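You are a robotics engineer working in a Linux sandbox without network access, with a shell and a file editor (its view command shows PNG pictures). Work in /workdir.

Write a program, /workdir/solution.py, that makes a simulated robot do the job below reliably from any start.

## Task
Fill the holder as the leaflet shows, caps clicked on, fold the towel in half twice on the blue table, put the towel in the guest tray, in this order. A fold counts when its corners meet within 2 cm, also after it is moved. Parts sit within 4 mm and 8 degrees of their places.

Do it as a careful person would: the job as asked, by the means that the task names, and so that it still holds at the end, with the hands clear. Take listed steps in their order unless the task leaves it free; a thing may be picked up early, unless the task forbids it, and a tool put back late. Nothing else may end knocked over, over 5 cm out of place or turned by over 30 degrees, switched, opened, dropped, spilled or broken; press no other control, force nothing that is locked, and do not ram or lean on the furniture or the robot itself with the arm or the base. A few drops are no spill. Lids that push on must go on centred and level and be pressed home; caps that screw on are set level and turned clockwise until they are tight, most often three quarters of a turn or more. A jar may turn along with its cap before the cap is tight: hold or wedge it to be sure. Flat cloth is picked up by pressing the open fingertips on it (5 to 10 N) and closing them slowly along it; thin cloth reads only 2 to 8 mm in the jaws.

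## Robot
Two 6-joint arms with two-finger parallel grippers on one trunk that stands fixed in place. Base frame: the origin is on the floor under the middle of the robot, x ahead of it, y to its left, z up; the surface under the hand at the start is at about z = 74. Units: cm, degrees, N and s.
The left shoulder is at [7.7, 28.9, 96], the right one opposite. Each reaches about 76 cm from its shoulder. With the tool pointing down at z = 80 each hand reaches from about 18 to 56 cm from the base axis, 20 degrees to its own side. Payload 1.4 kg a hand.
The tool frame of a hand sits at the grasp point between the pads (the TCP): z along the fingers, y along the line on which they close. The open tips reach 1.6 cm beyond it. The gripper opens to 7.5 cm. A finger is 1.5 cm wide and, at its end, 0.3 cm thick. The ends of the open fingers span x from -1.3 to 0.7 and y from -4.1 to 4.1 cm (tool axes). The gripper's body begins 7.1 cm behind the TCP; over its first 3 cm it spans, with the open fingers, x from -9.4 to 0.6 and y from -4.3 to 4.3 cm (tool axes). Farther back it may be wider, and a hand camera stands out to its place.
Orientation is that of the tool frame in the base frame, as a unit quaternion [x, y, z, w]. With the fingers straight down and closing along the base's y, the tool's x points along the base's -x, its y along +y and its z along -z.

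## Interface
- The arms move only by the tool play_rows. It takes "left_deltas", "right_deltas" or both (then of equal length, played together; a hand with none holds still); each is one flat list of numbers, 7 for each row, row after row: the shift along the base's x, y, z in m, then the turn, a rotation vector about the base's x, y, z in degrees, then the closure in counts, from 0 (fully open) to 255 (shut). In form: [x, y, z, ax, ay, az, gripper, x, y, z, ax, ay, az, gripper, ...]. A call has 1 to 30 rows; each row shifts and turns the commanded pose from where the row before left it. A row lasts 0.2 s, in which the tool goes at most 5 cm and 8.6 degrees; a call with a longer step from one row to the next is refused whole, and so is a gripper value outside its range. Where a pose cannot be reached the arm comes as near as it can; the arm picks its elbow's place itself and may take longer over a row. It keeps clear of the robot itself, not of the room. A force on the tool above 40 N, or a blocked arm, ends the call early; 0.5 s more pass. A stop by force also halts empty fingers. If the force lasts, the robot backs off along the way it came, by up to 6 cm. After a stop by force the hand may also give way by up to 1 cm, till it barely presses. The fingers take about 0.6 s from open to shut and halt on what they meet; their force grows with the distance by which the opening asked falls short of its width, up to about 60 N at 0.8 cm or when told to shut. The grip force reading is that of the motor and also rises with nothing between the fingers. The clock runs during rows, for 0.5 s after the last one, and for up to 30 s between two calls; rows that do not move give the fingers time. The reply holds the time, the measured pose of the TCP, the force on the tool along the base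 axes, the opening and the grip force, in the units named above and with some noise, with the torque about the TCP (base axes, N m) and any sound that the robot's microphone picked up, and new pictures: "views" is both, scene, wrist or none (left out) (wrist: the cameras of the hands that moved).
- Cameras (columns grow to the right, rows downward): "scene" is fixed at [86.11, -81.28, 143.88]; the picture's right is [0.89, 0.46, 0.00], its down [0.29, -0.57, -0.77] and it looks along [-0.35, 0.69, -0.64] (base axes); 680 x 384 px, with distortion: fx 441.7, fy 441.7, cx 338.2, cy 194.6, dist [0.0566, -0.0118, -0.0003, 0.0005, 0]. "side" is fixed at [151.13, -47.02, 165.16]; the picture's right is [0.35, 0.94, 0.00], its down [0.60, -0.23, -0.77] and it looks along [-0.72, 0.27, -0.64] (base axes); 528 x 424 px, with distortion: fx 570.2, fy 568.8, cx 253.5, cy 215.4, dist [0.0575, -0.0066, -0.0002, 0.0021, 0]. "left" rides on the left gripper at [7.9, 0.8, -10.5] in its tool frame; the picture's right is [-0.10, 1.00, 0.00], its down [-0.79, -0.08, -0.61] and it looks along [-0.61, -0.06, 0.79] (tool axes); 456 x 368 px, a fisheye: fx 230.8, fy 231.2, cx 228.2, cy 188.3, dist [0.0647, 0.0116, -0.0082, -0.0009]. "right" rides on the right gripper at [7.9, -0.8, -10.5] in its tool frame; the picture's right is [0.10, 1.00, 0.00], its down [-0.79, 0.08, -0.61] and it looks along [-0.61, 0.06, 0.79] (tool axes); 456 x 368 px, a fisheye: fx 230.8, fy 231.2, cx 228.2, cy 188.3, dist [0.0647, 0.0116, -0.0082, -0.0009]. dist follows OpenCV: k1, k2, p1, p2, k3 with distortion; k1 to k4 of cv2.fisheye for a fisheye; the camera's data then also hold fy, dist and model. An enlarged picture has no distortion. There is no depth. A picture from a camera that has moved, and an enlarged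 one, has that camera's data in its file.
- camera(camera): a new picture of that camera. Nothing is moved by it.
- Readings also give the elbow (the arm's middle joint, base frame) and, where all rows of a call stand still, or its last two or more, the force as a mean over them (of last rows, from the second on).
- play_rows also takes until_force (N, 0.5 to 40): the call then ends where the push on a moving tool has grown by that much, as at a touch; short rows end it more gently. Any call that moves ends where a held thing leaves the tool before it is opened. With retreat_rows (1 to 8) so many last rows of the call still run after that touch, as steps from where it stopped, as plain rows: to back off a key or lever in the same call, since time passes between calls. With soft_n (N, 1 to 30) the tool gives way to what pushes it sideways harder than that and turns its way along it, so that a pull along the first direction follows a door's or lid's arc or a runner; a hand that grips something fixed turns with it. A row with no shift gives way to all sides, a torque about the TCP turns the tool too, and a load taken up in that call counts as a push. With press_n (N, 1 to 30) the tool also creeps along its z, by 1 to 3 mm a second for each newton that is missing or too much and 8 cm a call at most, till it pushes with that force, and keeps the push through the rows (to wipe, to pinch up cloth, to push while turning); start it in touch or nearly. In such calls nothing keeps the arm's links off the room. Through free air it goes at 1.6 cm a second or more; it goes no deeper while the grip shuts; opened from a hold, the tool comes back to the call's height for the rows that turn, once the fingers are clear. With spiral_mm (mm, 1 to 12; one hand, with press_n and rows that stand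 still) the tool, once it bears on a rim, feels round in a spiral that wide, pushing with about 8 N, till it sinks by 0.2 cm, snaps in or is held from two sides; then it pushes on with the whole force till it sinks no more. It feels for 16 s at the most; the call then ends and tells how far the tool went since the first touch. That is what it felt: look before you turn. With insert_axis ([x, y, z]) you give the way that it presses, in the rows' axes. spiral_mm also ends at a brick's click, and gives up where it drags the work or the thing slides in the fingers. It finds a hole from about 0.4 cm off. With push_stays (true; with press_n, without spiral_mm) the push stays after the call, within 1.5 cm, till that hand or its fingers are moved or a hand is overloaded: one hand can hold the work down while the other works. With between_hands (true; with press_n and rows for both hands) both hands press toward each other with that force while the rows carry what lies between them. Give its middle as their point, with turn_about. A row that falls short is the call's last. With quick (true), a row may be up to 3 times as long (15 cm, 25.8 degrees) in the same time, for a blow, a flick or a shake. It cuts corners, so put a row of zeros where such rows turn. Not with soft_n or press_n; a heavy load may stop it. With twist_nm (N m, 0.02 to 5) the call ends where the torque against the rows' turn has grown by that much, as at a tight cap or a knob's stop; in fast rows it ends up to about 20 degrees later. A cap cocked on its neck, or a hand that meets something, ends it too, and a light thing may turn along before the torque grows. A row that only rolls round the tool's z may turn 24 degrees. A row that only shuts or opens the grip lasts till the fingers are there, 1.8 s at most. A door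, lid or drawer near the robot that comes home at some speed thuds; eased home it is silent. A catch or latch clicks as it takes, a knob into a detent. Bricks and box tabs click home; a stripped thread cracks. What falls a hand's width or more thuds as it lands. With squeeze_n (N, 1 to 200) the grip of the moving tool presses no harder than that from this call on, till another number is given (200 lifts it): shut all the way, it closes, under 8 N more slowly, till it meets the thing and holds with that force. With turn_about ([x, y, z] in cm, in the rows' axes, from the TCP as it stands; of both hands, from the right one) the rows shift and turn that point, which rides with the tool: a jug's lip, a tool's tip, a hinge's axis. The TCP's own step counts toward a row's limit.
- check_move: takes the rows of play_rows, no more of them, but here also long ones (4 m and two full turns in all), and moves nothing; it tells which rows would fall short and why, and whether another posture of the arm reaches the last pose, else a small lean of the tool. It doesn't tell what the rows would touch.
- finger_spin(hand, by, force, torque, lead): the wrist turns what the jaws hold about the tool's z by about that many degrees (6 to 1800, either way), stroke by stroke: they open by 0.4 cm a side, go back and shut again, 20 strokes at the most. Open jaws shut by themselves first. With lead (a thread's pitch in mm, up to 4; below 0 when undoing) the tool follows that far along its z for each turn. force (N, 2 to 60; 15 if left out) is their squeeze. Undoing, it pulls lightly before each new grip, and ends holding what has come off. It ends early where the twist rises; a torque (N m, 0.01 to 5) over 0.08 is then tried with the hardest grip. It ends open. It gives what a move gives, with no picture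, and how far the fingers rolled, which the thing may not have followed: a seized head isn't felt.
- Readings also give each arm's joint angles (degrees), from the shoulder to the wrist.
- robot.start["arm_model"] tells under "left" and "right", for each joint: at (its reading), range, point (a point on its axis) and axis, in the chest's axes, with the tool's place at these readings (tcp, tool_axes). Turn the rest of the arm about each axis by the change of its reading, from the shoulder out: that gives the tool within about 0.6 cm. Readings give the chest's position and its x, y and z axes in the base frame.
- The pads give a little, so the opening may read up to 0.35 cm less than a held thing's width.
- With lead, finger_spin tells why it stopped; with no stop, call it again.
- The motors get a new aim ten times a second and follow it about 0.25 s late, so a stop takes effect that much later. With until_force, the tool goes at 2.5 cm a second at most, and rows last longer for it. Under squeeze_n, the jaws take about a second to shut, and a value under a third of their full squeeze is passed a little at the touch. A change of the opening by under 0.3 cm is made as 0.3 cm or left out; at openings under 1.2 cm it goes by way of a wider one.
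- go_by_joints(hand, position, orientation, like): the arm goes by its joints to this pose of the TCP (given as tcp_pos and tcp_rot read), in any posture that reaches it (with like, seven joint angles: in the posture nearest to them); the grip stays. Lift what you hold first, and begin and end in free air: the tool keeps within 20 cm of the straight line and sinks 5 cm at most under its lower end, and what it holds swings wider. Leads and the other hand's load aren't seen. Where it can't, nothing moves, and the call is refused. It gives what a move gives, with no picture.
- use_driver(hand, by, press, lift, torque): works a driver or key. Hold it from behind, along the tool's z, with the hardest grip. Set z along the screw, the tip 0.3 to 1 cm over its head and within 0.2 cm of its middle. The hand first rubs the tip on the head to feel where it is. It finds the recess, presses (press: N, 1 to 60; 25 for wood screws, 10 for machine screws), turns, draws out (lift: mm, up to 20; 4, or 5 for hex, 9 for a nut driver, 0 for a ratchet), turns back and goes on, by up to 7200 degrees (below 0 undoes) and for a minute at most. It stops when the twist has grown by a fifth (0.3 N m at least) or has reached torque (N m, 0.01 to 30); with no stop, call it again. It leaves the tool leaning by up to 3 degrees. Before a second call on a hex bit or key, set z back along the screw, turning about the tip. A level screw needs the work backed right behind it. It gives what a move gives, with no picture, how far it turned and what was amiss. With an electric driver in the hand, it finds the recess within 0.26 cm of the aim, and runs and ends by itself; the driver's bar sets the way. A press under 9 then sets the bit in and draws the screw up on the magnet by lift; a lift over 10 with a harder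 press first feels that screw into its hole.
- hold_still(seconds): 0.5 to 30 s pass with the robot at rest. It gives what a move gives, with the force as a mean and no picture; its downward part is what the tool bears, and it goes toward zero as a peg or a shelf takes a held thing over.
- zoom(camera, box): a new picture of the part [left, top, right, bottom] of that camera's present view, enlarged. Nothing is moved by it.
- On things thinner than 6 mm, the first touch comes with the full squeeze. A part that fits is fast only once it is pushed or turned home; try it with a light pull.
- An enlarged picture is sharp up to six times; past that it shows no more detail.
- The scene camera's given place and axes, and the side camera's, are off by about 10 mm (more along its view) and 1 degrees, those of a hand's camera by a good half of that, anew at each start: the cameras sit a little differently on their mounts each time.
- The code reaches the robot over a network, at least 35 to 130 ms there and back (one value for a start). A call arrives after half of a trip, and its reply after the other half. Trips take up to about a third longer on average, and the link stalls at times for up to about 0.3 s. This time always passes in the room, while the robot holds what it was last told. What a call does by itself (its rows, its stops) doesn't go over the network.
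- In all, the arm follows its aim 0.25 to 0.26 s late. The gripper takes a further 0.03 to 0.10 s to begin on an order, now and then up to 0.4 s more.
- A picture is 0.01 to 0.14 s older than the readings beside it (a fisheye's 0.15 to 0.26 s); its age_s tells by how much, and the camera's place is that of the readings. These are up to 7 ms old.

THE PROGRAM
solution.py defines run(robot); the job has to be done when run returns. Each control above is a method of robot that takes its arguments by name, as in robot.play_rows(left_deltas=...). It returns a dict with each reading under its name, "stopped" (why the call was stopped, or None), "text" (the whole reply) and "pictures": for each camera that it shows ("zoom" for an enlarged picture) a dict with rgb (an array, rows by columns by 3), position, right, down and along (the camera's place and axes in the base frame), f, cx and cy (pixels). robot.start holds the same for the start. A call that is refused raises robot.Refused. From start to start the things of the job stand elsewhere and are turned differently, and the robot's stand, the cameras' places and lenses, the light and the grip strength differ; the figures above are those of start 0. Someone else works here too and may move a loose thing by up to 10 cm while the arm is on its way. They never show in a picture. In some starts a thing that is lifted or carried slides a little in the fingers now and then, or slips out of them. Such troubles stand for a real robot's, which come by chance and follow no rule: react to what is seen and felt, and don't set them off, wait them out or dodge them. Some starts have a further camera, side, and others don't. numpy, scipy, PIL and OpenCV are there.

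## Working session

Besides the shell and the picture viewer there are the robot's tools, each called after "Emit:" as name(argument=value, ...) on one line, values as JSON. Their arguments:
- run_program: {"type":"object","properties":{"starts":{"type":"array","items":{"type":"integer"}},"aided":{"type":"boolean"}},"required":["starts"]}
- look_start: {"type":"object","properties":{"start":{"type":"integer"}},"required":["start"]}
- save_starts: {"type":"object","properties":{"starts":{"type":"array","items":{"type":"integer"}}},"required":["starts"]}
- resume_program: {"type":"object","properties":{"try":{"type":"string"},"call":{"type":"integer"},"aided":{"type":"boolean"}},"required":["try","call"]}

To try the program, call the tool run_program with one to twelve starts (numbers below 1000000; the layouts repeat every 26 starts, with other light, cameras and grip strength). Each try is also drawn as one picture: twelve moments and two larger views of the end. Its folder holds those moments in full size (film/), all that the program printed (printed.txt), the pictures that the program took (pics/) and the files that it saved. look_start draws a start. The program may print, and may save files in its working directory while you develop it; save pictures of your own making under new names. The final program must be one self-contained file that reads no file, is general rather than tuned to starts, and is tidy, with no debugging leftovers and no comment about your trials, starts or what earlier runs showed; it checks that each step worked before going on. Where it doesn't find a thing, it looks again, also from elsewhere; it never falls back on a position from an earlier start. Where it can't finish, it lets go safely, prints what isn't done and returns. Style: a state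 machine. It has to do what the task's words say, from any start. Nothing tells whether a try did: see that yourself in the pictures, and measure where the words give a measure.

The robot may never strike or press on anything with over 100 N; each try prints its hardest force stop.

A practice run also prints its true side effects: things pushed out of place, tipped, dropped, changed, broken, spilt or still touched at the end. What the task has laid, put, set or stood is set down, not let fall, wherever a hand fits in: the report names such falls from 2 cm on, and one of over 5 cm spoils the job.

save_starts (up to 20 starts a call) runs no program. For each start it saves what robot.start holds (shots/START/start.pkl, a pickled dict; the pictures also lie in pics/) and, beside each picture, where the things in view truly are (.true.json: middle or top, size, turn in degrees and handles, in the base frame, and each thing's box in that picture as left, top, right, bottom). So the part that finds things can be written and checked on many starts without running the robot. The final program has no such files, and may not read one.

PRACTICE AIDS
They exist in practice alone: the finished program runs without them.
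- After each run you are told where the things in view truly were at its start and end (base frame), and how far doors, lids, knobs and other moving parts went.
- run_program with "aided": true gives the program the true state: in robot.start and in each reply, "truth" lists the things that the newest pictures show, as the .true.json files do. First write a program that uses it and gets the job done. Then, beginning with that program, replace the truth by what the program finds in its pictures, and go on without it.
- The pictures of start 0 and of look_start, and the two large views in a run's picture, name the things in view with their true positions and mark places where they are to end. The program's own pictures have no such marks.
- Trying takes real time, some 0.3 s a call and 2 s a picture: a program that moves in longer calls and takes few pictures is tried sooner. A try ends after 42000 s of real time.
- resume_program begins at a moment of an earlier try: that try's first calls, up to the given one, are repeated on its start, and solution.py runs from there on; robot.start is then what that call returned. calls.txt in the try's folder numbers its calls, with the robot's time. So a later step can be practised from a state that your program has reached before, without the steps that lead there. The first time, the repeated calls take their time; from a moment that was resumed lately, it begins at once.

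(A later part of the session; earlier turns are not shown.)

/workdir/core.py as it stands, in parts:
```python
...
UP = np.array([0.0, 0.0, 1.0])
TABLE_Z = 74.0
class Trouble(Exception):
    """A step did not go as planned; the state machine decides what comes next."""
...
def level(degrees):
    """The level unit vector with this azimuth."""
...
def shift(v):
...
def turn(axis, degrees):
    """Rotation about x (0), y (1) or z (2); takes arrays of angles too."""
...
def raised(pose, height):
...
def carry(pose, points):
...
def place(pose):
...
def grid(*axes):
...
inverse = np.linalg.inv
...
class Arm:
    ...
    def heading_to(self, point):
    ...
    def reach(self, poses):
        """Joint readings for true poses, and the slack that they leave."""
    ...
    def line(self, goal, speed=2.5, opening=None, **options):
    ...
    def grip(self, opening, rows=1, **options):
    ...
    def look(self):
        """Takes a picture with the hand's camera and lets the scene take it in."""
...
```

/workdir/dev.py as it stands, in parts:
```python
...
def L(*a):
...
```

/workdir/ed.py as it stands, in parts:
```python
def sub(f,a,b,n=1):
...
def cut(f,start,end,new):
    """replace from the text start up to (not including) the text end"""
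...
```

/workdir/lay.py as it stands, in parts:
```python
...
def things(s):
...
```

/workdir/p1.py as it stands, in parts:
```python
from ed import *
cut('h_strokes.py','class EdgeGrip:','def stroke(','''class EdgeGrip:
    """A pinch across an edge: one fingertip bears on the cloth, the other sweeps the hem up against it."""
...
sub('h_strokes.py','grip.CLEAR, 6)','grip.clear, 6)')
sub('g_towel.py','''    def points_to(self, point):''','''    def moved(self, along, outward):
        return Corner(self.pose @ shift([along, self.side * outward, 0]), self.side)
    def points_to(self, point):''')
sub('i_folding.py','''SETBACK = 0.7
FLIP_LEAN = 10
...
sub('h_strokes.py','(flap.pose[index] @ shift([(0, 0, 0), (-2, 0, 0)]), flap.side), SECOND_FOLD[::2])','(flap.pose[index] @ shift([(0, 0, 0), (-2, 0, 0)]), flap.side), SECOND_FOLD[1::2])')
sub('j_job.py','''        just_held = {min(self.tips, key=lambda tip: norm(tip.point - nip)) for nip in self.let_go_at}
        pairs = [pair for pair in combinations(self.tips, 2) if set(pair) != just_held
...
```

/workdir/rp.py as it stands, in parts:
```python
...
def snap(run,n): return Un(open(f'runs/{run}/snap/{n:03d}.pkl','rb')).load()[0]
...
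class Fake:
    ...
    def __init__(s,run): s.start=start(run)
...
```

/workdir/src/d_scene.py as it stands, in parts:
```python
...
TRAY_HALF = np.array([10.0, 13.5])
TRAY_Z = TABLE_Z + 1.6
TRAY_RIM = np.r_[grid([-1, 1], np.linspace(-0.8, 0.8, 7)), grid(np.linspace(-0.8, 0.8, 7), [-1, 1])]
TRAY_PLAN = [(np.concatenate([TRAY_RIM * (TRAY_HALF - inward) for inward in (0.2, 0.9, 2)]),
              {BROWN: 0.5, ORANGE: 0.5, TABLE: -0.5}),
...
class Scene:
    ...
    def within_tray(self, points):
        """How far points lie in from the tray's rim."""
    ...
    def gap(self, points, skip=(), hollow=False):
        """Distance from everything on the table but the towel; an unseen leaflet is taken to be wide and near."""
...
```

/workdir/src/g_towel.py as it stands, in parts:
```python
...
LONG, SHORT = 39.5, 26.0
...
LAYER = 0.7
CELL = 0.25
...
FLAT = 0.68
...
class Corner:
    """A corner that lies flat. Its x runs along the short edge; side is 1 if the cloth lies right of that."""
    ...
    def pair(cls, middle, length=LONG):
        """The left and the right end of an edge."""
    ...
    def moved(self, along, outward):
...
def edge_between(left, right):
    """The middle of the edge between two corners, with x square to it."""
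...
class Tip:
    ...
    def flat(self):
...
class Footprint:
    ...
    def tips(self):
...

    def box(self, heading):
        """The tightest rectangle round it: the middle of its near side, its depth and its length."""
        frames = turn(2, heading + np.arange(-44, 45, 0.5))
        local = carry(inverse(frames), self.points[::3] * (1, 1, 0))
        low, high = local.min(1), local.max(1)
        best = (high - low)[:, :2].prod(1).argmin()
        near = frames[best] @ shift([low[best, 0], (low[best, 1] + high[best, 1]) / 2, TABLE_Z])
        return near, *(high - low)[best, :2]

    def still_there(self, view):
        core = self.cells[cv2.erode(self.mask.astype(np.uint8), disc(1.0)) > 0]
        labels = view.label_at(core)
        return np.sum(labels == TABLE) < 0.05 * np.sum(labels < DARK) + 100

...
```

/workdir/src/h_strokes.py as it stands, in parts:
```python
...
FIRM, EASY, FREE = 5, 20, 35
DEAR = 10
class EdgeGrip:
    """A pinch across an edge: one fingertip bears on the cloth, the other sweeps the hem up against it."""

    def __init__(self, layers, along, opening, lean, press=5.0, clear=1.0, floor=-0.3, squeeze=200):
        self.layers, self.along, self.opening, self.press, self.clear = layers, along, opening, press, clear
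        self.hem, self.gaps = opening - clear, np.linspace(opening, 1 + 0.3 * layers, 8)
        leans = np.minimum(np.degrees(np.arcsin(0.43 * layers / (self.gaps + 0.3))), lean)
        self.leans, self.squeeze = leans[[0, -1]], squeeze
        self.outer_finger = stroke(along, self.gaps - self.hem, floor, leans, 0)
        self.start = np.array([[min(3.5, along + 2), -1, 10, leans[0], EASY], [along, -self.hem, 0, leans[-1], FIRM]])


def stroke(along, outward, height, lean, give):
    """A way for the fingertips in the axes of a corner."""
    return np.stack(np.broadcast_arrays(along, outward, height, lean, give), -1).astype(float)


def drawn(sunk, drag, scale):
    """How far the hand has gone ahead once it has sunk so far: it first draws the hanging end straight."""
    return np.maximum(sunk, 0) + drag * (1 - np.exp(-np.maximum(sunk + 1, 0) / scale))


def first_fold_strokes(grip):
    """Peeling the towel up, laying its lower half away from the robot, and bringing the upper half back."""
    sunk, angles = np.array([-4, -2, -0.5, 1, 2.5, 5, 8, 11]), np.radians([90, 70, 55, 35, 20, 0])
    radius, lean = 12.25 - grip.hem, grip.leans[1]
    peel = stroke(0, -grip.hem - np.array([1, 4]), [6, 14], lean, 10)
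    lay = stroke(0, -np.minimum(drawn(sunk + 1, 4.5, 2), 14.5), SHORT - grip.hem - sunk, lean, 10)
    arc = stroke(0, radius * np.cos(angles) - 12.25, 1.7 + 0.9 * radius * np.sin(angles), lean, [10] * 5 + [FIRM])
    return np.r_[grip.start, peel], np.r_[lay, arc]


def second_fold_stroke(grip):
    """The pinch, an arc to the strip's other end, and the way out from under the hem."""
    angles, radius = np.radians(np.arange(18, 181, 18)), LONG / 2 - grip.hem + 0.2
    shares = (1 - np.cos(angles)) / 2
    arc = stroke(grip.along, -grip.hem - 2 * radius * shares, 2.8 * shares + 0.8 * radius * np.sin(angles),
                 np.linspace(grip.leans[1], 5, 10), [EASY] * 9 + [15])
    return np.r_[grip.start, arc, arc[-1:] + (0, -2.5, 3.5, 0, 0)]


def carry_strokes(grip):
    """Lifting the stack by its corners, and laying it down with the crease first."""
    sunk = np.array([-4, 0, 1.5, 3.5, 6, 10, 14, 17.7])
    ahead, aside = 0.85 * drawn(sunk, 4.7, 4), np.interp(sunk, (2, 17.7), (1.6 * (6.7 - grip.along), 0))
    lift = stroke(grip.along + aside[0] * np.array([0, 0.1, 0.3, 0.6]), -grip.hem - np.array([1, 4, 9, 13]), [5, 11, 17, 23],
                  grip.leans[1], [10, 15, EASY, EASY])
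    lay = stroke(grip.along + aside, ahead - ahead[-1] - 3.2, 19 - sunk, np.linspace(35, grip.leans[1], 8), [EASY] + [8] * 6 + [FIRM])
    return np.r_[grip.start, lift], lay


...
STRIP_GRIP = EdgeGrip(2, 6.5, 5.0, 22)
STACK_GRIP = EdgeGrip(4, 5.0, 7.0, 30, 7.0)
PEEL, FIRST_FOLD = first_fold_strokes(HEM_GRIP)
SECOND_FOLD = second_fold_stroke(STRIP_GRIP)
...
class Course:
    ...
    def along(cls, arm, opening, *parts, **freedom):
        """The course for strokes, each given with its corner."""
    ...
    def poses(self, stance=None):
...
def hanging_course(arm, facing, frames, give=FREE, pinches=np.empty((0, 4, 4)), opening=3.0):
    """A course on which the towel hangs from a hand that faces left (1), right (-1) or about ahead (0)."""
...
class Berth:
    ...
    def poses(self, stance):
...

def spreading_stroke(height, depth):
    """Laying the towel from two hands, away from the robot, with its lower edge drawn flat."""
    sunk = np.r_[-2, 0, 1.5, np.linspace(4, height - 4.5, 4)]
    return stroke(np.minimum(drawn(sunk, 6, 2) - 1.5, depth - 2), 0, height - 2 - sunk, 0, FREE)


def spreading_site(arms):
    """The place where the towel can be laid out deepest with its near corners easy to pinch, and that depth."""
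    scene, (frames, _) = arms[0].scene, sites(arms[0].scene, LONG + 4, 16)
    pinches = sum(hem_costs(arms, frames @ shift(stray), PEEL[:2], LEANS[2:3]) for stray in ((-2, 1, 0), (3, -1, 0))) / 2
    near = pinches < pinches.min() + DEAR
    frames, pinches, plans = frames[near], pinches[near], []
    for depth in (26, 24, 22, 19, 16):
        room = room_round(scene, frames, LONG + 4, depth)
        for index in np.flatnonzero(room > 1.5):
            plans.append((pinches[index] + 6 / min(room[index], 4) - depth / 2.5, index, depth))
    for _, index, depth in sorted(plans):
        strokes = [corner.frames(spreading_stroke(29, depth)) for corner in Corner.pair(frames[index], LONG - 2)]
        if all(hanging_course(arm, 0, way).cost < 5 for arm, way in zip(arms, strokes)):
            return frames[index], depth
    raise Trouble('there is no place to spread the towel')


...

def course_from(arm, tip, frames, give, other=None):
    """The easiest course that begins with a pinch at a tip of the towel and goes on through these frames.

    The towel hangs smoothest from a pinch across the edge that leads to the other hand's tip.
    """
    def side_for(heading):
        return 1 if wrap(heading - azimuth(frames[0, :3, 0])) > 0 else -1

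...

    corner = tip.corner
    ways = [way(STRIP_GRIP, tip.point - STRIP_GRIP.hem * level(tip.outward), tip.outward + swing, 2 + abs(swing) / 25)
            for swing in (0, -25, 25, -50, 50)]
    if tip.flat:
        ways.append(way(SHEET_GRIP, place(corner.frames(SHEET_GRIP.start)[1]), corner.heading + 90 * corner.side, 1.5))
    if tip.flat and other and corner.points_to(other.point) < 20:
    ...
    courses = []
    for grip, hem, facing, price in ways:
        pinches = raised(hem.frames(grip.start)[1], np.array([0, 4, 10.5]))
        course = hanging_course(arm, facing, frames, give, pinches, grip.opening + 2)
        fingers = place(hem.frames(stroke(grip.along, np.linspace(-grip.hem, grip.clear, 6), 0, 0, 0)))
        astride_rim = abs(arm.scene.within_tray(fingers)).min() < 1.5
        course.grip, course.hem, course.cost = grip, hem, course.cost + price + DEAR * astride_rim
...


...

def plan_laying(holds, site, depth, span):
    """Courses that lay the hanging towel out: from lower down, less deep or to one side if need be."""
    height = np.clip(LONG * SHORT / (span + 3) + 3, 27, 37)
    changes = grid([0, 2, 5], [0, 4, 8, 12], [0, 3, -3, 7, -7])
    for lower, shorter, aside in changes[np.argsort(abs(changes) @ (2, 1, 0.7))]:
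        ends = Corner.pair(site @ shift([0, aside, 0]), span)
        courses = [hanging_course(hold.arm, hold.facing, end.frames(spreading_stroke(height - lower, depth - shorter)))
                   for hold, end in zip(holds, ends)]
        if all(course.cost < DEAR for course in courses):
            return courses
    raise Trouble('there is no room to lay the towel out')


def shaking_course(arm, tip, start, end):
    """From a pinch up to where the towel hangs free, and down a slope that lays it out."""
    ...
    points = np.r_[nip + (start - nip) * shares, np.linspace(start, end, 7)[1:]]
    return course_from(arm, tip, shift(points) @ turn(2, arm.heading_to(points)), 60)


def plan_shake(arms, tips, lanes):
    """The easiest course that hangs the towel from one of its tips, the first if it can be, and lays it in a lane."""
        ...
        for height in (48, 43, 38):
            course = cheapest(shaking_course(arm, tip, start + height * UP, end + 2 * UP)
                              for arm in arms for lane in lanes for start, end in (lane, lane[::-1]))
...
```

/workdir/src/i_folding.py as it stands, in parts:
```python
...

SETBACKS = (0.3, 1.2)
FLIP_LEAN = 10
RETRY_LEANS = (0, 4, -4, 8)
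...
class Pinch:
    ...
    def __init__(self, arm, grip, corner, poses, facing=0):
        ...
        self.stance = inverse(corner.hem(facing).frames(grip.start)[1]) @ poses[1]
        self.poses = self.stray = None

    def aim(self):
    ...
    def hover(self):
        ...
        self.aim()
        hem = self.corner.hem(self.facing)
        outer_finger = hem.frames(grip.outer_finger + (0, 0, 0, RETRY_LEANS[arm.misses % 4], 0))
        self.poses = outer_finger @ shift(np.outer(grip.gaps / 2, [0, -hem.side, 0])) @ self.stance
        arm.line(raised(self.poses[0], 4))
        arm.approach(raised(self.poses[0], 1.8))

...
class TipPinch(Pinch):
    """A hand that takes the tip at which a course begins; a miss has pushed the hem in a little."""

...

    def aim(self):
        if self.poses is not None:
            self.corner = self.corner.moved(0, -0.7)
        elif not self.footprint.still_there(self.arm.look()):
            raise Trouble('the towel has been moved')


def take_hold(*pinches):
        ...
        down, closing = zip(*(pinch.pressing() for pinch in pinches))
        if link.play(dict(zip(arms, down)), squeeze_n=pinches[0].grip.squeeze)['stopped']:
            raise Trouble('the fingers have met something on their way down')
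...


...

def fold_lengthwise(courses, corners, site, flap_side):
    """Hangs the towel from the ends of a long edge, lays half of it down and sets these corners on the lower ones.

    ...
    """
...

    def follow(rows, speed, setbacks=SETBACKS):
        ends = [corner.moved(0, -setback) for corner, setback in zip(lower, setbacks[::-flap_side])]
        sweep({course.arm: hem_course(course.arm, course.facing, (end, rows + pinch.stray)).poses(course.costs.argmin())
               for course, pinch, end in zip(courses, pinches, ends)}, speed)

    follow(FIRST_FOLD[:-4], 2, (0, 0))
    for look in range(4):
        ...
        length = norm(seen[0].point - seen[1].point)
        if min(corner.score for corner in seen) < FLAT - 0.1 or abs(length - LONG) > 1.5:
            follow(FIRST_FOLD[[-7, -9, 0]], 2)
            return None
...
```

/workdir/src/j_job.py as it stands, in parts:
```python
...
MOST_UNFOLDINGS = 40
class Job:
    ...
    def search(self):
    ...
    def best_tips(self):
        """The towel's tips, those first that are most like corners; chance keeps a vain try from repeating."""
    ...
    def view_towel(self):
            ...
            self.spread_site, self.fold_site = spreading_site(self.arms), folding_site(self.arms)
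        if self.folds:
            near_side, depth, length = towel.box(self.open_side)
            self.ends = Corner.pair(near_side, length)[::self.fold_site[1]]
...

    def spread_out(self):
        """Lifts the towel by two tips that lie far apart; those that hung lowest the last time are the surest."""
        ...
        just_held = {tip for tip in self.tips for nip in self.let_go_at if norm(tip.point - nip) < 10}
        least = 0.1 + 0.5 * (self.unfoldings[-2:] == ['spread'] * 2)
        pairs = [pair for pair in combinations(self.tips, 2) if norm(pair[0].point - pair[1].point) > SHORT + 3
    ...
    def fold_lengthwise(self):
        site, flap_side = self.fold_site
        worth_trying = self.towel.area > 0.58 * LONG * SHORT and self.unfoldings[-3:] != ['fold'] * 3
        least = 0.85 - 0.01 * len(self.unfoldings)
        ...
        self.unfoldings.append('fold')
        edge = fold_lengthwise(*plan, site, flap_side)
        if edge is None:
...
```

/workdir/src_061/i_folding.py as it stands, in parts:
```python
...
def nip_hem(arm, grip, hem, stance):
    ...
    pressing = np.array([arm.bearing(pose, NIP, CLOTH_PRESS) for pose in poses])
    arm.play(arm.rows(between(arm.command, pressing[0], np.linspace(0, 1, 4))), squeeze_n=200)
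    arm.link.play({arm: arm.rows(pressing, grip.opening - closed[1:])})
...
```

View /workdir/v/a.png

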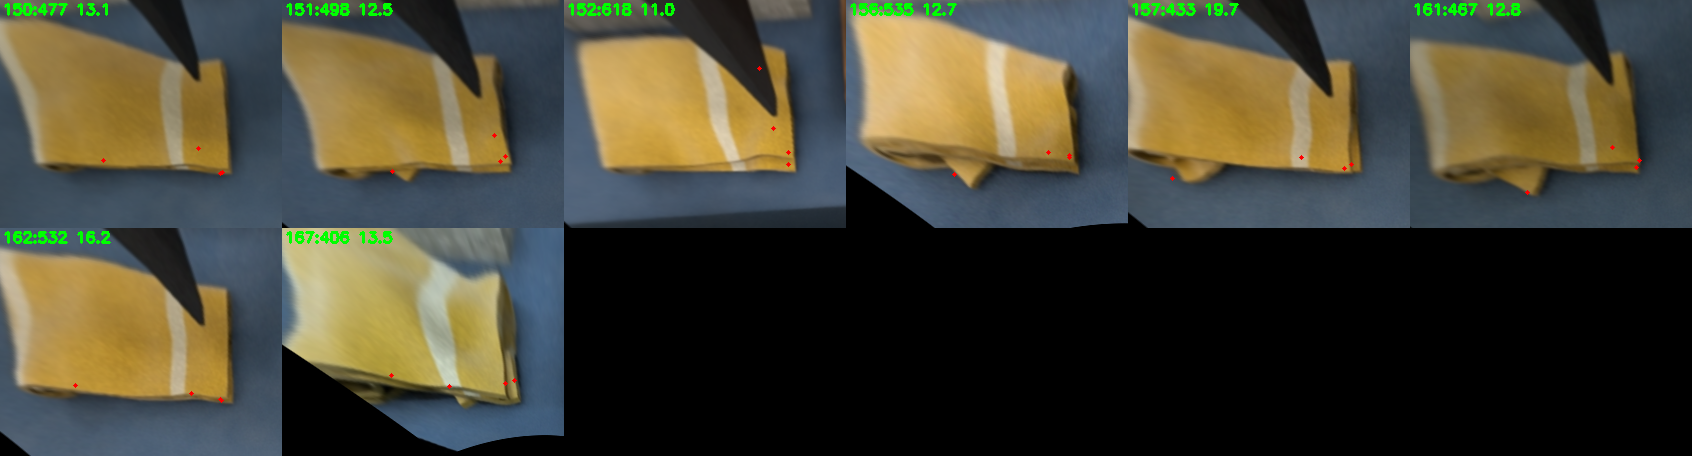

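```bash
cd /workdir && cp -r src src_062 && python - <<'E'
from ed import *
H='h_strokes.py'; I='i_folding.py'; J='j_job.py'; G='g_towel.py'
cut(H,'    def __init__(self, layers, along, opening, lean, press','def stroke(','''    def __init__(self, layers, along, opening, lean, press=5.0, clear=1.0, floor=-0.3, rows=8):
        self.layers, self.along, self.opening, self.press, self.clear = layers, along, opening, press, clear
        self.hem, self.gaps = opening - clear, np.linspace(opening, min(1 + 0.3 * layers, 1.6), rows)
        leans = np.minimum(np.degrees(np.arcsin(0.43 * layers / (self.gaps + 0.3))), lean)
        self.lean = leans[-1]
        self.outer_finger = stroke(along, self.gaps - self.hem, floor, leans, 0)
        self.start = np.array([[min(3.5, along + 2), -1, 10, leans[0], EASY], [along, -self.hem, 0, self.lean, FIRM]])


''')
cut(H,'def drawn(','def second_fold_stroke','''def first_fold_strokes(grip):
    """Peeling the towel up, laying its lower half away from the robot, and bringing the upper half back.

    The lower edge must meet the table on a shallow slope, or it would roll under.
    """
    angles, radius = np.radians([90, 70, 55, 35, 20, 0]), 12.25 - grip.hem
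    peel = stroke(0, -grip.hem - np.array([1, 4]), [6, 14], grip.lean, 10)
    lay = stroke(0, [4, 3, -0.5, -4, -6.5, -10.4, -13.5, -14.5], [27, 25.2, 24, 23, 22, 18.5, 15.5, 12.5], grip.lean, 10)
    arc = stroke(0, radius * np.cos(angles) - 12.25, 1.7 + 0.9 * radius * np.sin(angles), grip.lean, [10] * 5 + [FIRM])
    return np.r_[grip.start, peel], np.r_[lay, arc]


''')
sub(H,'LONG / 2 - grip.hem + 0.2','LONG / 2 - grip.hem - 1.05')
sub(H,'grip.leans[1]','grip.lean',0)
sub(H,'''    ahead, aside = 0.85 * drawn(sunk, 4.7, 4), np.interp(sunk, (2, 17.7), (1.6 * (6.7 - grip.along), 0))
''','''    ahead = 0.85 * sunk.clip(0) + 4 * (1 - np.exp(-(sunk + 1).clip(0) / 4))
    aside = np.interp(sunk, (2, 17.7), (1.6 * (6.7 - grip.along), 0))
''')
sub(H,'STACK_GRIP = EdgeGrip(4, 5.0, 7.0, 30, 7.0)\n','''STACK_GRIP = EdgeGrip(4, 5.0, 7.0, 26, press=7.0, rows=15)
# With both fingertips lightly on the cloth, only its top layer comes along.
TOP_GRIP = EdgeGrip(0, 2.0, 3.2, 0, press=2.0, clear=-1.5, floor=-0.8)
''')
cut(H,'def spreading_stroke','def spreading_site','''def spreading_stroke(hang, depth, run_up):
    """Laying a towel that hangs so far from two hands away from the robot; a long run-up keeps its lower edge flat."""
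    heights = np.r_[hang + np.array([3, 1.2, -1.6, -4.5]), np.linspace(hang - 8, 2.5, 4)]
    ahead = np.r_[-run_up, 1 - run_up, 5.2 - run_up / 2, 9.3, hang - heights[4:] + (5.3, 5.5, 4.2, 2.5)]
    return stroke(np.minimum(ahead, depth - 2), 0, heights, 0, FREE)


''')
sub(H,'spreading_stroke(29, depth)','spreading_stroke(SHORT - 1.5, depth, 4)')
cut(H,'def plan_laying','        if all(course.cost < DEAR for course in courses):\n            return courses','''def plan_laying(holds, site, depth, span):
    """Courses that lay the hanging towel out: from lower down, less deep, to one side or more steeply if need be.

    The ends of a diagonal are pinched again afterward, so they are kept well off the far things.
    """
    hang = np.clip(LONG * SHORT / (span + 3) - 1.5, 22, 33)
    depth = min(depth, 20) if span > LONG + 1 else depth
    changes = grid([0, 2, 5], [0, 4, 8, 12], [0, 3, -3, 7, -7], [0, 3, 6])
    for lower, shorter, aside, steeper in changes[np.argsort(abs(changes) @ (2, 1, 0.7, 0.6))]:
        way = spreading_stroke(hang - lower, depth - shorter, 7.5 - steeper)
        courses = [hanging_course(hold.arm, hold.facing, end.frames(way))
                   for hold, end in zip(holds, Corner.pair(site @ shift([0, aside, 0]), span))]
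''')
sub(H,'def course_from(arm, tip, frames, give, other=None):','def course_from(arm, tip, frames, give, other=None, top=None):')
sub(H,'''    The towel hangs smoothest from a pinch across the edge that leads to the other hand's tip.
''','''    The towel hangs smoothest from a pinch across the edge that leads to the other hand's tip.
    Given the height of the top layer, the hand takes only that.
''')
sub(H,'''    ways = [way(STRIP_GRIP, tip.point - STRIP_GRIP.hem * level(tip.outward), tip.outward + swing, 2 + abs(swing) / 25)
            for swing in (0, -25, 25, -50, 50)]
    if tip.flat:
''','''    ways = [way(TOP_GRIP if top else STRIP_GRIP, tip.point - 4 * level(tip.outward), tip.outward + swing, 2 + abs(swing) / 25)
            for swing in (0, -25, 25, -50, 50)]
    if tip.flat and not top:
''')
sub(H,'''    for grip, hem, facing, price in ways:
''','''    for grip, hem, facing, price in ways:
        hem = Corner(raised(hem.pose, top or 0), hem.side)
''')
sub(H,'astride_rim = abs(arm.scene.within_tray(fingers)).min() < 1.5','astride_rim = abs(arm.scene.within_tray(fingers)).min() < 1.5')
sub(H,'def shaking_course(arm, tip, start, end):','def shaking_course(arm, tip, start, end, top):')
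sub(H,'arm.heading_to(points)), 60)','arm.heading_to(points)), 60, top=top)')
sub(H,'def plan_shake(arms, tips, lanes):','def plan_shake(arms, tips, lanes, top=None):')
sub(H,'end + 2 * UP)','end + 2 * UP, top)')

sub(I,'SETBACKS = (0.3, 1.2)','''# How far the upper corners are set back from the lower ones, along and outward, at the end that stays and at the flap.
SETBACKS = np.array([(-0.1, -0.3), (0.6, -1.2)])''')
sub(I,'''        ends = [corner.moved(0, -setback) for corner, setback in zip(lower, setbacks[::-flap_side])]
''','''        ends = [corner.moved(*setback) for corner, setback in zip(lower, setbacks[::-flap_side])]
''')
sub(I,', (0, 0))',', 0 * SETBACKS)',0)
cut(I,'''        hem = self.corner.hem(self.facing)
        outer_finger''','''        arm.line(raised(self.poses[0], 4))''','''        rows = grip.outer_finger + (0, 0, 0, RETRY_LEANS[arm.misses % 4], 0)
        for heading in (self.corner.heading, self.planned_heading):
            hem = Corner(shift(self.corner.point) @ turn(2, heading), self.corner.side).hem(self.facing)
            self.poses = hem.frames(rows) @ shift(np.outer(grip.gaps / 2, [0, -hem.side, 0])) @ self.stance
            if arm.reach(self.poses)[1].min() > 0:
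                break
''')
sub(I,'''        self.poses = self.stray = None
''','''        self.planned_heading, self.poses, self.stray = corner.heading, None, None
''')
sub(I,'''a miss has pushed the hem in a little."""''','''after a miss it tries farther in, or for the top layer lower down."""''')
sub(I,'''        if self.poses is not None:
            self.corner = self.corner.moved(0, -0.7)
        elif not self.footprint.still_there(self.arm.look()):
            raise Trouble('the towel has been moved')
''','''        if self.poses is None:
            if not self.footprint.still_there(self.arm.look()):
                raise Trouble('the towel has been moved')
        elif self.grip is TOP_GRIP:
            self.corner = Corner(raised(self.corner.pose, -0.6), self.corner.side)
        else:
            self.corner = self.corner.moved(0, -0.7)
''')
sub(I,'squeeze_n=pinches[0].grip.squeeze','squeeze_n=200')
sub(I,'def fold_lengthwise(courses, corners, site, flap_side):','def fold_lengthwise(courses, corners, site, flap_side, least):')
sub(I,'''        if min(corner.score for corner in seen) < FLAT - 0.1 or abs(length - LONG) > 1.5:
''','''        hung_short = not look and carry(inverse(site), place(edge_between(*seen)))[0] > 3
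        if min(corner.score for corner in seen) < least or abs(length - LONG) > 1.5 or hung_short:
''')

cut(G,'''    def box(self, heading):''','''    def still_there''','''    def box(self, heading):
        """The tightest rectangle round it: the middle of its near side, its depth and length; and the towel's least depth."""
        frames = turn(2, heading + np.arange(-44, 45, 0.5))
        frame = frames[np.ptp(carry(inverse(frames), self.points[::3]), axis=1)[:, :2].prod(1).argmin()]
        ahead, aside, _ = carry(inverse(frame), self.points).T
        counts, borders = np.histogram(aside, 6, (aside.min() + 2, aside.max() - 2))
        near = frame @ shift([ahead.min(), (aside.min() + aside.max()) / 2, TABLE_Z])
        return near, np.ptp(ahead), np.ptp(aside), counts.min() * CELL ** 2 / (borders[1] - borders[0])

''')
cut(J,'''        if self.folds:
            near_side''','''    def spread_out(self)''','''        self.tips, self.top = towel.tips(), None
        if self.folds:
            near_side, depth, length, least_depth = towel.box(self.open_side)
            self.ends = Corner.pair(near_side, length)[::self.fold_site[1]]
            in_tray = self.scene.within_tray(towel.points).min() > -2
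            leeway = 1.5 + in_tray + 0.3 * self.refolds
            neat = SHORT / 2 - leeway / 2 < least_depth < depth < SHORT / 2 + 0.4 * self.folds + leeway and self.tries < 4
            if neat and self.folds == 2 and abs(length - LONG / 2 - 0.5) < leeway:
                return 'finish' if in_tray else 'stow'
            if neat and abs(length - LONG - 1) < leeway:
                self.folds = 1
                return 'fold_across'
            self.refolds += 1
            self.top = LAYER * np.clip(round(LONG * SHORT / towel.area), 2, 4) + TRAY_FLOOR * in_tray
        self.folds = self.tries = 0
        if len(self.unfoldings) >= MOST_UNFOLDINGS:
            return 'give_up'
        return 'shake_out' if self.top else 'fold_lengthwise'

    def shake_out(self):
        """A towel that is folded, or that has stayed doubled through an earlier shake, is taken by its top layer."""
        site, depth = self.spread_site
        lanes = carry(site @ shift(grid([min(depth, 22) / 2], [0, 3, -3, 6, -6, 9, -9], [0])), [(0, 24, 0), (0, -24, 0)])
        lane = lanes[self.scene.gap(lanes + UP).min(1).clip(0, 6).argmax()]
        top = self.top or 2 * LAYER * (self.unfoldings.count('shake') % 2)
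        self.unfoldings.append('shake')
        self.let_go_at = []
        shake_out(plan_shake(self.arms, self.best_tips(), [lane], top), self.towel)
        self.laid_at = lane.mean(0)
        return 'view_towel'

''')
sub(J,"SHORT / 2 - leeway / 2 < least_depth < depth < SHORT / 2 + 0.4 * self.folds + leeway and self.tries < 4","least_depth > SHORT / 2 - leeway / 2 and depth < SHORT / 2 + 0.4 * self.folds + leeway and self.tries < 4")
sub(J,'0.58 * LONG','0.45 * LONG')
sub(J,'fold_lengthwise(*plan, site, flap_side)','fold_lengthwise(*plan, site, flap_side, least + 0.1)')
sub(J,"least = 0.1 + 0.5 * (self.unfoldings[-2:] == ['spread'] * 2)","least = 0.1 if self.unfoldings[-1:] == ['shake'] else 0.65")
sub('d_scene.py','TRAY_Z = TABLE_Z + 1.6\n','TRAY_Z = TABLE_Z + 1.6\nTRAY_FLOOR = 0.5\n')
E
python build.py; cat > q19.py <<'E'
from rp import *
import re
for r in sorted(glob.glob('runs/%s*/log.txt'%sys.argv[1])):
    run=r.split('/')[1]; L=open(r).read().split('\n== '); o=[]
    for b,nx in zip(L,L[1:]):
        if '## box' in b:
            n=int(nx.split('call')[1].split()[0]); job=snap(run,n); d=[float(x) for x in re.search(r'd03,12 (\S+) (\S+) 01,23 (\S+) (\S+) 02,13 (\S+) (\S+)',b).groups()]
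            o.append('%s %s>%s'%(np.round(job.towel.box(job.open_side)[1:],1),max(d[:2]) if d[2]>25 else max(d),b.split('-> ')[1].split()[0][-5:]))
    print(run[-3:],*o)
E
python q19.py 06[02]
```

```text
128 [13.6 41.3 12.3] 2.8>cross [14.5 20.5 13. ] 3.1>stow [14.4 21.  12.7] 3.3>inish
130
131 [12.8 40.  11.5] 1.3>cross [13.1 20.3 12.5] 1.7>stow [14.6 20.  13.4] 2.8>inish
134 [12.7 41.5 11.1] 4.9>cross [12.7 21.4 11.7] 6.7>stow [13.3 20.1 12.1] 5.0>inish
137
138 [12.6 42.  11.2] 3.6>hwise [12.3 40.8 10.9] 2.0>cross [12.5 21.1 11.8] 11.3>stow [14.1 21.1 12.3] 10.4>inish
139 [12.9 40.9 11.7] 2.7>cross [13.8 21.1 12.7] 2.7>stow [15.1 19.7 13.3] 3.3>inish
142 [13.2 40.4 12.2] 0.8>cross [13.9 20.8 13.2] 2.2>stow [13.9 20.  12.8] 1.8>inish
144 [13.6 41.3 12.9] 1.3>cross [13.9 20.2 13.1] 2.3>stow [14.5 20.4 12. ] 4.0>inish
146 [11.7 41.4 11.2] 2.0>hwise
148
149
150 [13.2 40.7 12.6] 0.9>cross [13.3 20.1 12.5] 3.1>stow
151 [13.3 40.8 12.5] 1.4>cross [13.8 20.  12.6] 2.0>stow
152 [13.6 40.8 12.5] 1.8>cross [13.3 20.9 12.1] 3.2>stow
153 [11.8 40.6  9.6] 4.0>hwise [13.7 40.7 12.4] 2.2>cross [13.3 19.7 12.6] 3.4>stow [13.2 18.8 12.6] 2.9>stow [14.5 23.1 11.5] 3.7>hwise
156 [13.2 40.2 12.3] 0.8>cross [13.2 21.2 12.6] 2.4>stow
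157 [13.1 40.3 12.4] 0.6>cross [13.2 20.5 12.4] 2.8>stow
158
161 [13.2 40.7 12.4] 1.8>cross [13.2 20.  12.1] 2.7>stow
162 [13.4 41.4 12.6] 1.3>cross [13.4 19.4 12.8] 2.8>stowTraceback (most recent call last):
  File "/workdir/q19.py", line 7, in <module>
    n=int(nx.split('call')[1].split()[0]); job=snap(run,n); d=[float(x) for x in re.search(r'd03,12 (\S+) (\S+) 01,23 (\S+) (\S+) 02,13 (\S+) (\S+)',b).groups()]
                                               ~~~~^^^^^^^
  File "/workdir/rp.py", line 9, in snap
    def snap(run,n): return Un(open(f'runs/{run}/snap/{n:03d}.pkl','rb')).load()[0]
                               ~~~~^^^^^^^^^^^^^^^^^^^^^^^^^^^^^^^^^^^^^
FileNotFoundError: [Errno 2] No such file or directory: 'runs/062_start163/snap/588.pkl'
```

```bash
cd /workdir && ./mjall | tr -d "'" | sed 's/  */ /g; s/\[ /[/g; s/ \]/]/g' | cut -c1-190
```

```text
0 spread un [-6. -31.5] 0 24 [2.3, 1.3] True fold [40. -7.] un [-9. -25.5] -8 1 [(1.2, -1), (1.3, -1)] flip [inf, 1.4] r 6.8 35.0 12s
1 spread un [-30. -31.5] 0 24 [1.3, 1.1] True fold [32. 7.] un [-9. -27.] 0 1 [(1.1, -1), (1.1, 1)] flip [1.2, inf] l 12.6 50.0 r 2.4 12.5 15s
2 spread un [-9. -31.5] 0 24 [1.1, 1.4] True fold [32. 27.] un [-9. -27.] 0 1 [(1.1, 1), (1.4, 1)] flip [1.1, inf] l 2.9 12.5 r 5.0 35.0 11s
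3 spread un [-30. -31.5] 0 24 [1.2, 1.1] True fold [37. 8.] un [-15. -27.] 0 1 [(1.1, -1), (1.1, 1)] flip [1.3, inf] r 2.7 12.5 13s
4 spread un [-21. -25.5] -16 19 [2.1, 2.1] True fold [25. 32.] un [-12. -24.] -16 1 [(1.4, 1), (2.1, 1)] flip [1.2, inf] l 4.3 35.0 12s
5 spread un [-12. -31.5] 0 24 [1.1, 1.1] True fold [32. 6.] un [-18. -27.] 0 1 [(1.1, -1), (1.1, 1)] flip [1.2, inf] r 2.4 12.5 12s
6 spread un [-12. -31.5] 0 24 [1.1, 1.1] True fold [32. 6.] un [-18. -27.] 0 1 [(1.1, -1), (1.1, 1)] flip [1.2, inf] r 2.4 12.5 16s
7 spread un [-33. -24.] -16 19 [2.1, 2.0] True fold [39. 18.] un [-12. -24.] -16 1 [(1.1, -1), (2.1, 1)] flip [1.3, inf] r 16.1 42.5 14s
8 spread un [-15. -31.5] 0 24 [1.6, 1.4] True fold [42. 11.] un [-9. -27.] 0 1 [(1.6, 1), (1.4, 1)] flip [1.8, inf] l 5.4 42.5 r 3.0 5.0 10s
9 spread un [-21. -31.5] 0 24 [1.2, 1.1] True fold [37. 9.] un [-6. -27.] 0 1 [(1.1, -1), (1.1, 1)] flip [1.3, inf] l 14.4 50.0 r 2.5 12.5 15s
10 spread un [-30. -31.5] 0 24 [1.3, 1.1] True fold [32. 7.] un [-9. -27.] 0 1 [(1.1, -1), (1.1, 1)] flip [1.2, inf] r 2.4 12.5 15s
11 spread un [-3. -30.] 0 22 [2.0, 1.5] True fold [41. -0.] un [-3. -25.5] -8 1 [(1.1, -1), (1.5, -1)] flip [inf, 1.7] r 6.9 35.0 12s
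12 spread un [-12. -31.5] 0 24 [1.1, 1.1] True fold [32. 6.] un [-18. -27.] 0 1 [(1.1, -1), (1.1, 1)] flip [1.2, inf] r 2.4 12.5 13s
13 spread un [-30. -31.5] 0 24 [1.3, 1.1] True fold [32. 7.] un [-9. -27.] 0 1 [(1.1, -1), (1.1, 1)] flip [1.2, inf] r 2.4 12.5 18s
14 spread un [-3. -31.5] 0 24 [1.3, 1.3] True fold [36. 9.] un [-18. -22.5] -16 1 [(1.2, -1), (1.3, 1)] flip [1.5, inf] r 6.3 35.0 13s
15 spread un [-3. -30.] 0 22 [3.2, 1.2] True fold [37. -4.] un [-3. -25.5] -8 1 [(1.2, -1), (1.3, -1)] flip [inf, 1.6] r 5.5 35.0 12s
16 spread un [-3. -31.5] 0 24 [1.5, 1.5] True fold [42. -9.] un [-6. -25.5] -8 1 [(1.2, -1), (1.5, -1)] flip [inf, 1.3] r 8.4 35.0 11s
17 spread un [-3. -30.] 0 22 [3.2, 1.2] True fold [37. -4.] un [-3. -25.5] -8 1 [(1.2, -1), (1.3, -1)] flip [inf, 1.6] r 5.6 35.0 11s
18 spread un [-21. -24.] 0 16 [1.2, 1.1] True fold [25. 17.] un [-9. -24.] 0 1 [(1.2, 1), (1.1, 1)] flip [1.2, inf] l 6.8 12.5 r 3.2 5.0 10s
19 spread un [-33. -27.] -8 22 [1.3, 1.1] True fold [30. 5.] un [-12. -24.] 0 1 [(1.1, -1), (1.1, 1)] flip [1.2, inf] l 10.6 42.5 r 2.4 12.5 14s
20 spread un [-30. -31.5] 0 24 [1.3, 1.1] True fold [32. 7.] un [-9. -27.] 0 1 [(1.1, -1), (1.1, 1)] flip [1.2, inf] r 2.5 12.5 16s
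21 spread un [-33. -27.] -8 22 [1.3, 1.1] True fold [30. 5.] un [-12. -24.] 0 1 [(1.1, -1), (1.1, 1)] flip [1.2, inf] r 2.4 12.5 16s
22 spread un [-33. -25.5] 16 22 [1.5, 1.2] True fold [25. 7.] un [-9. -24.] 0 1 [(1.2, -1), (1.1, 1)] flip [1.2, inf] r 2.6 5.0 10s
23 spread un [-18. -31.5] 0 24 [1.2, 1.1] True fold [32. 8.] un [-0. -27.] 0 1 [(1.2, -1), (1.1, 1)] flip [1.2, inf] r 2.8 5.0 17s
24 spread un [-33. -25.5] 16 22 [1.5, 1.2] True fold [25. 7.] un [-9. -24.] 0 1 [(1.2, -1), (1.1, 1)] flip [1.2, inf] r 3.1 -2.5 10s
25 spread un [-33. -27.] -8 22 [1.3, 1.1] True fold [30. 5.] un [-12. -24.] 0 1 [(1.1, -1), (1.1, 1)] flip [1.2, inf] r 2.9 5.0 13s
```

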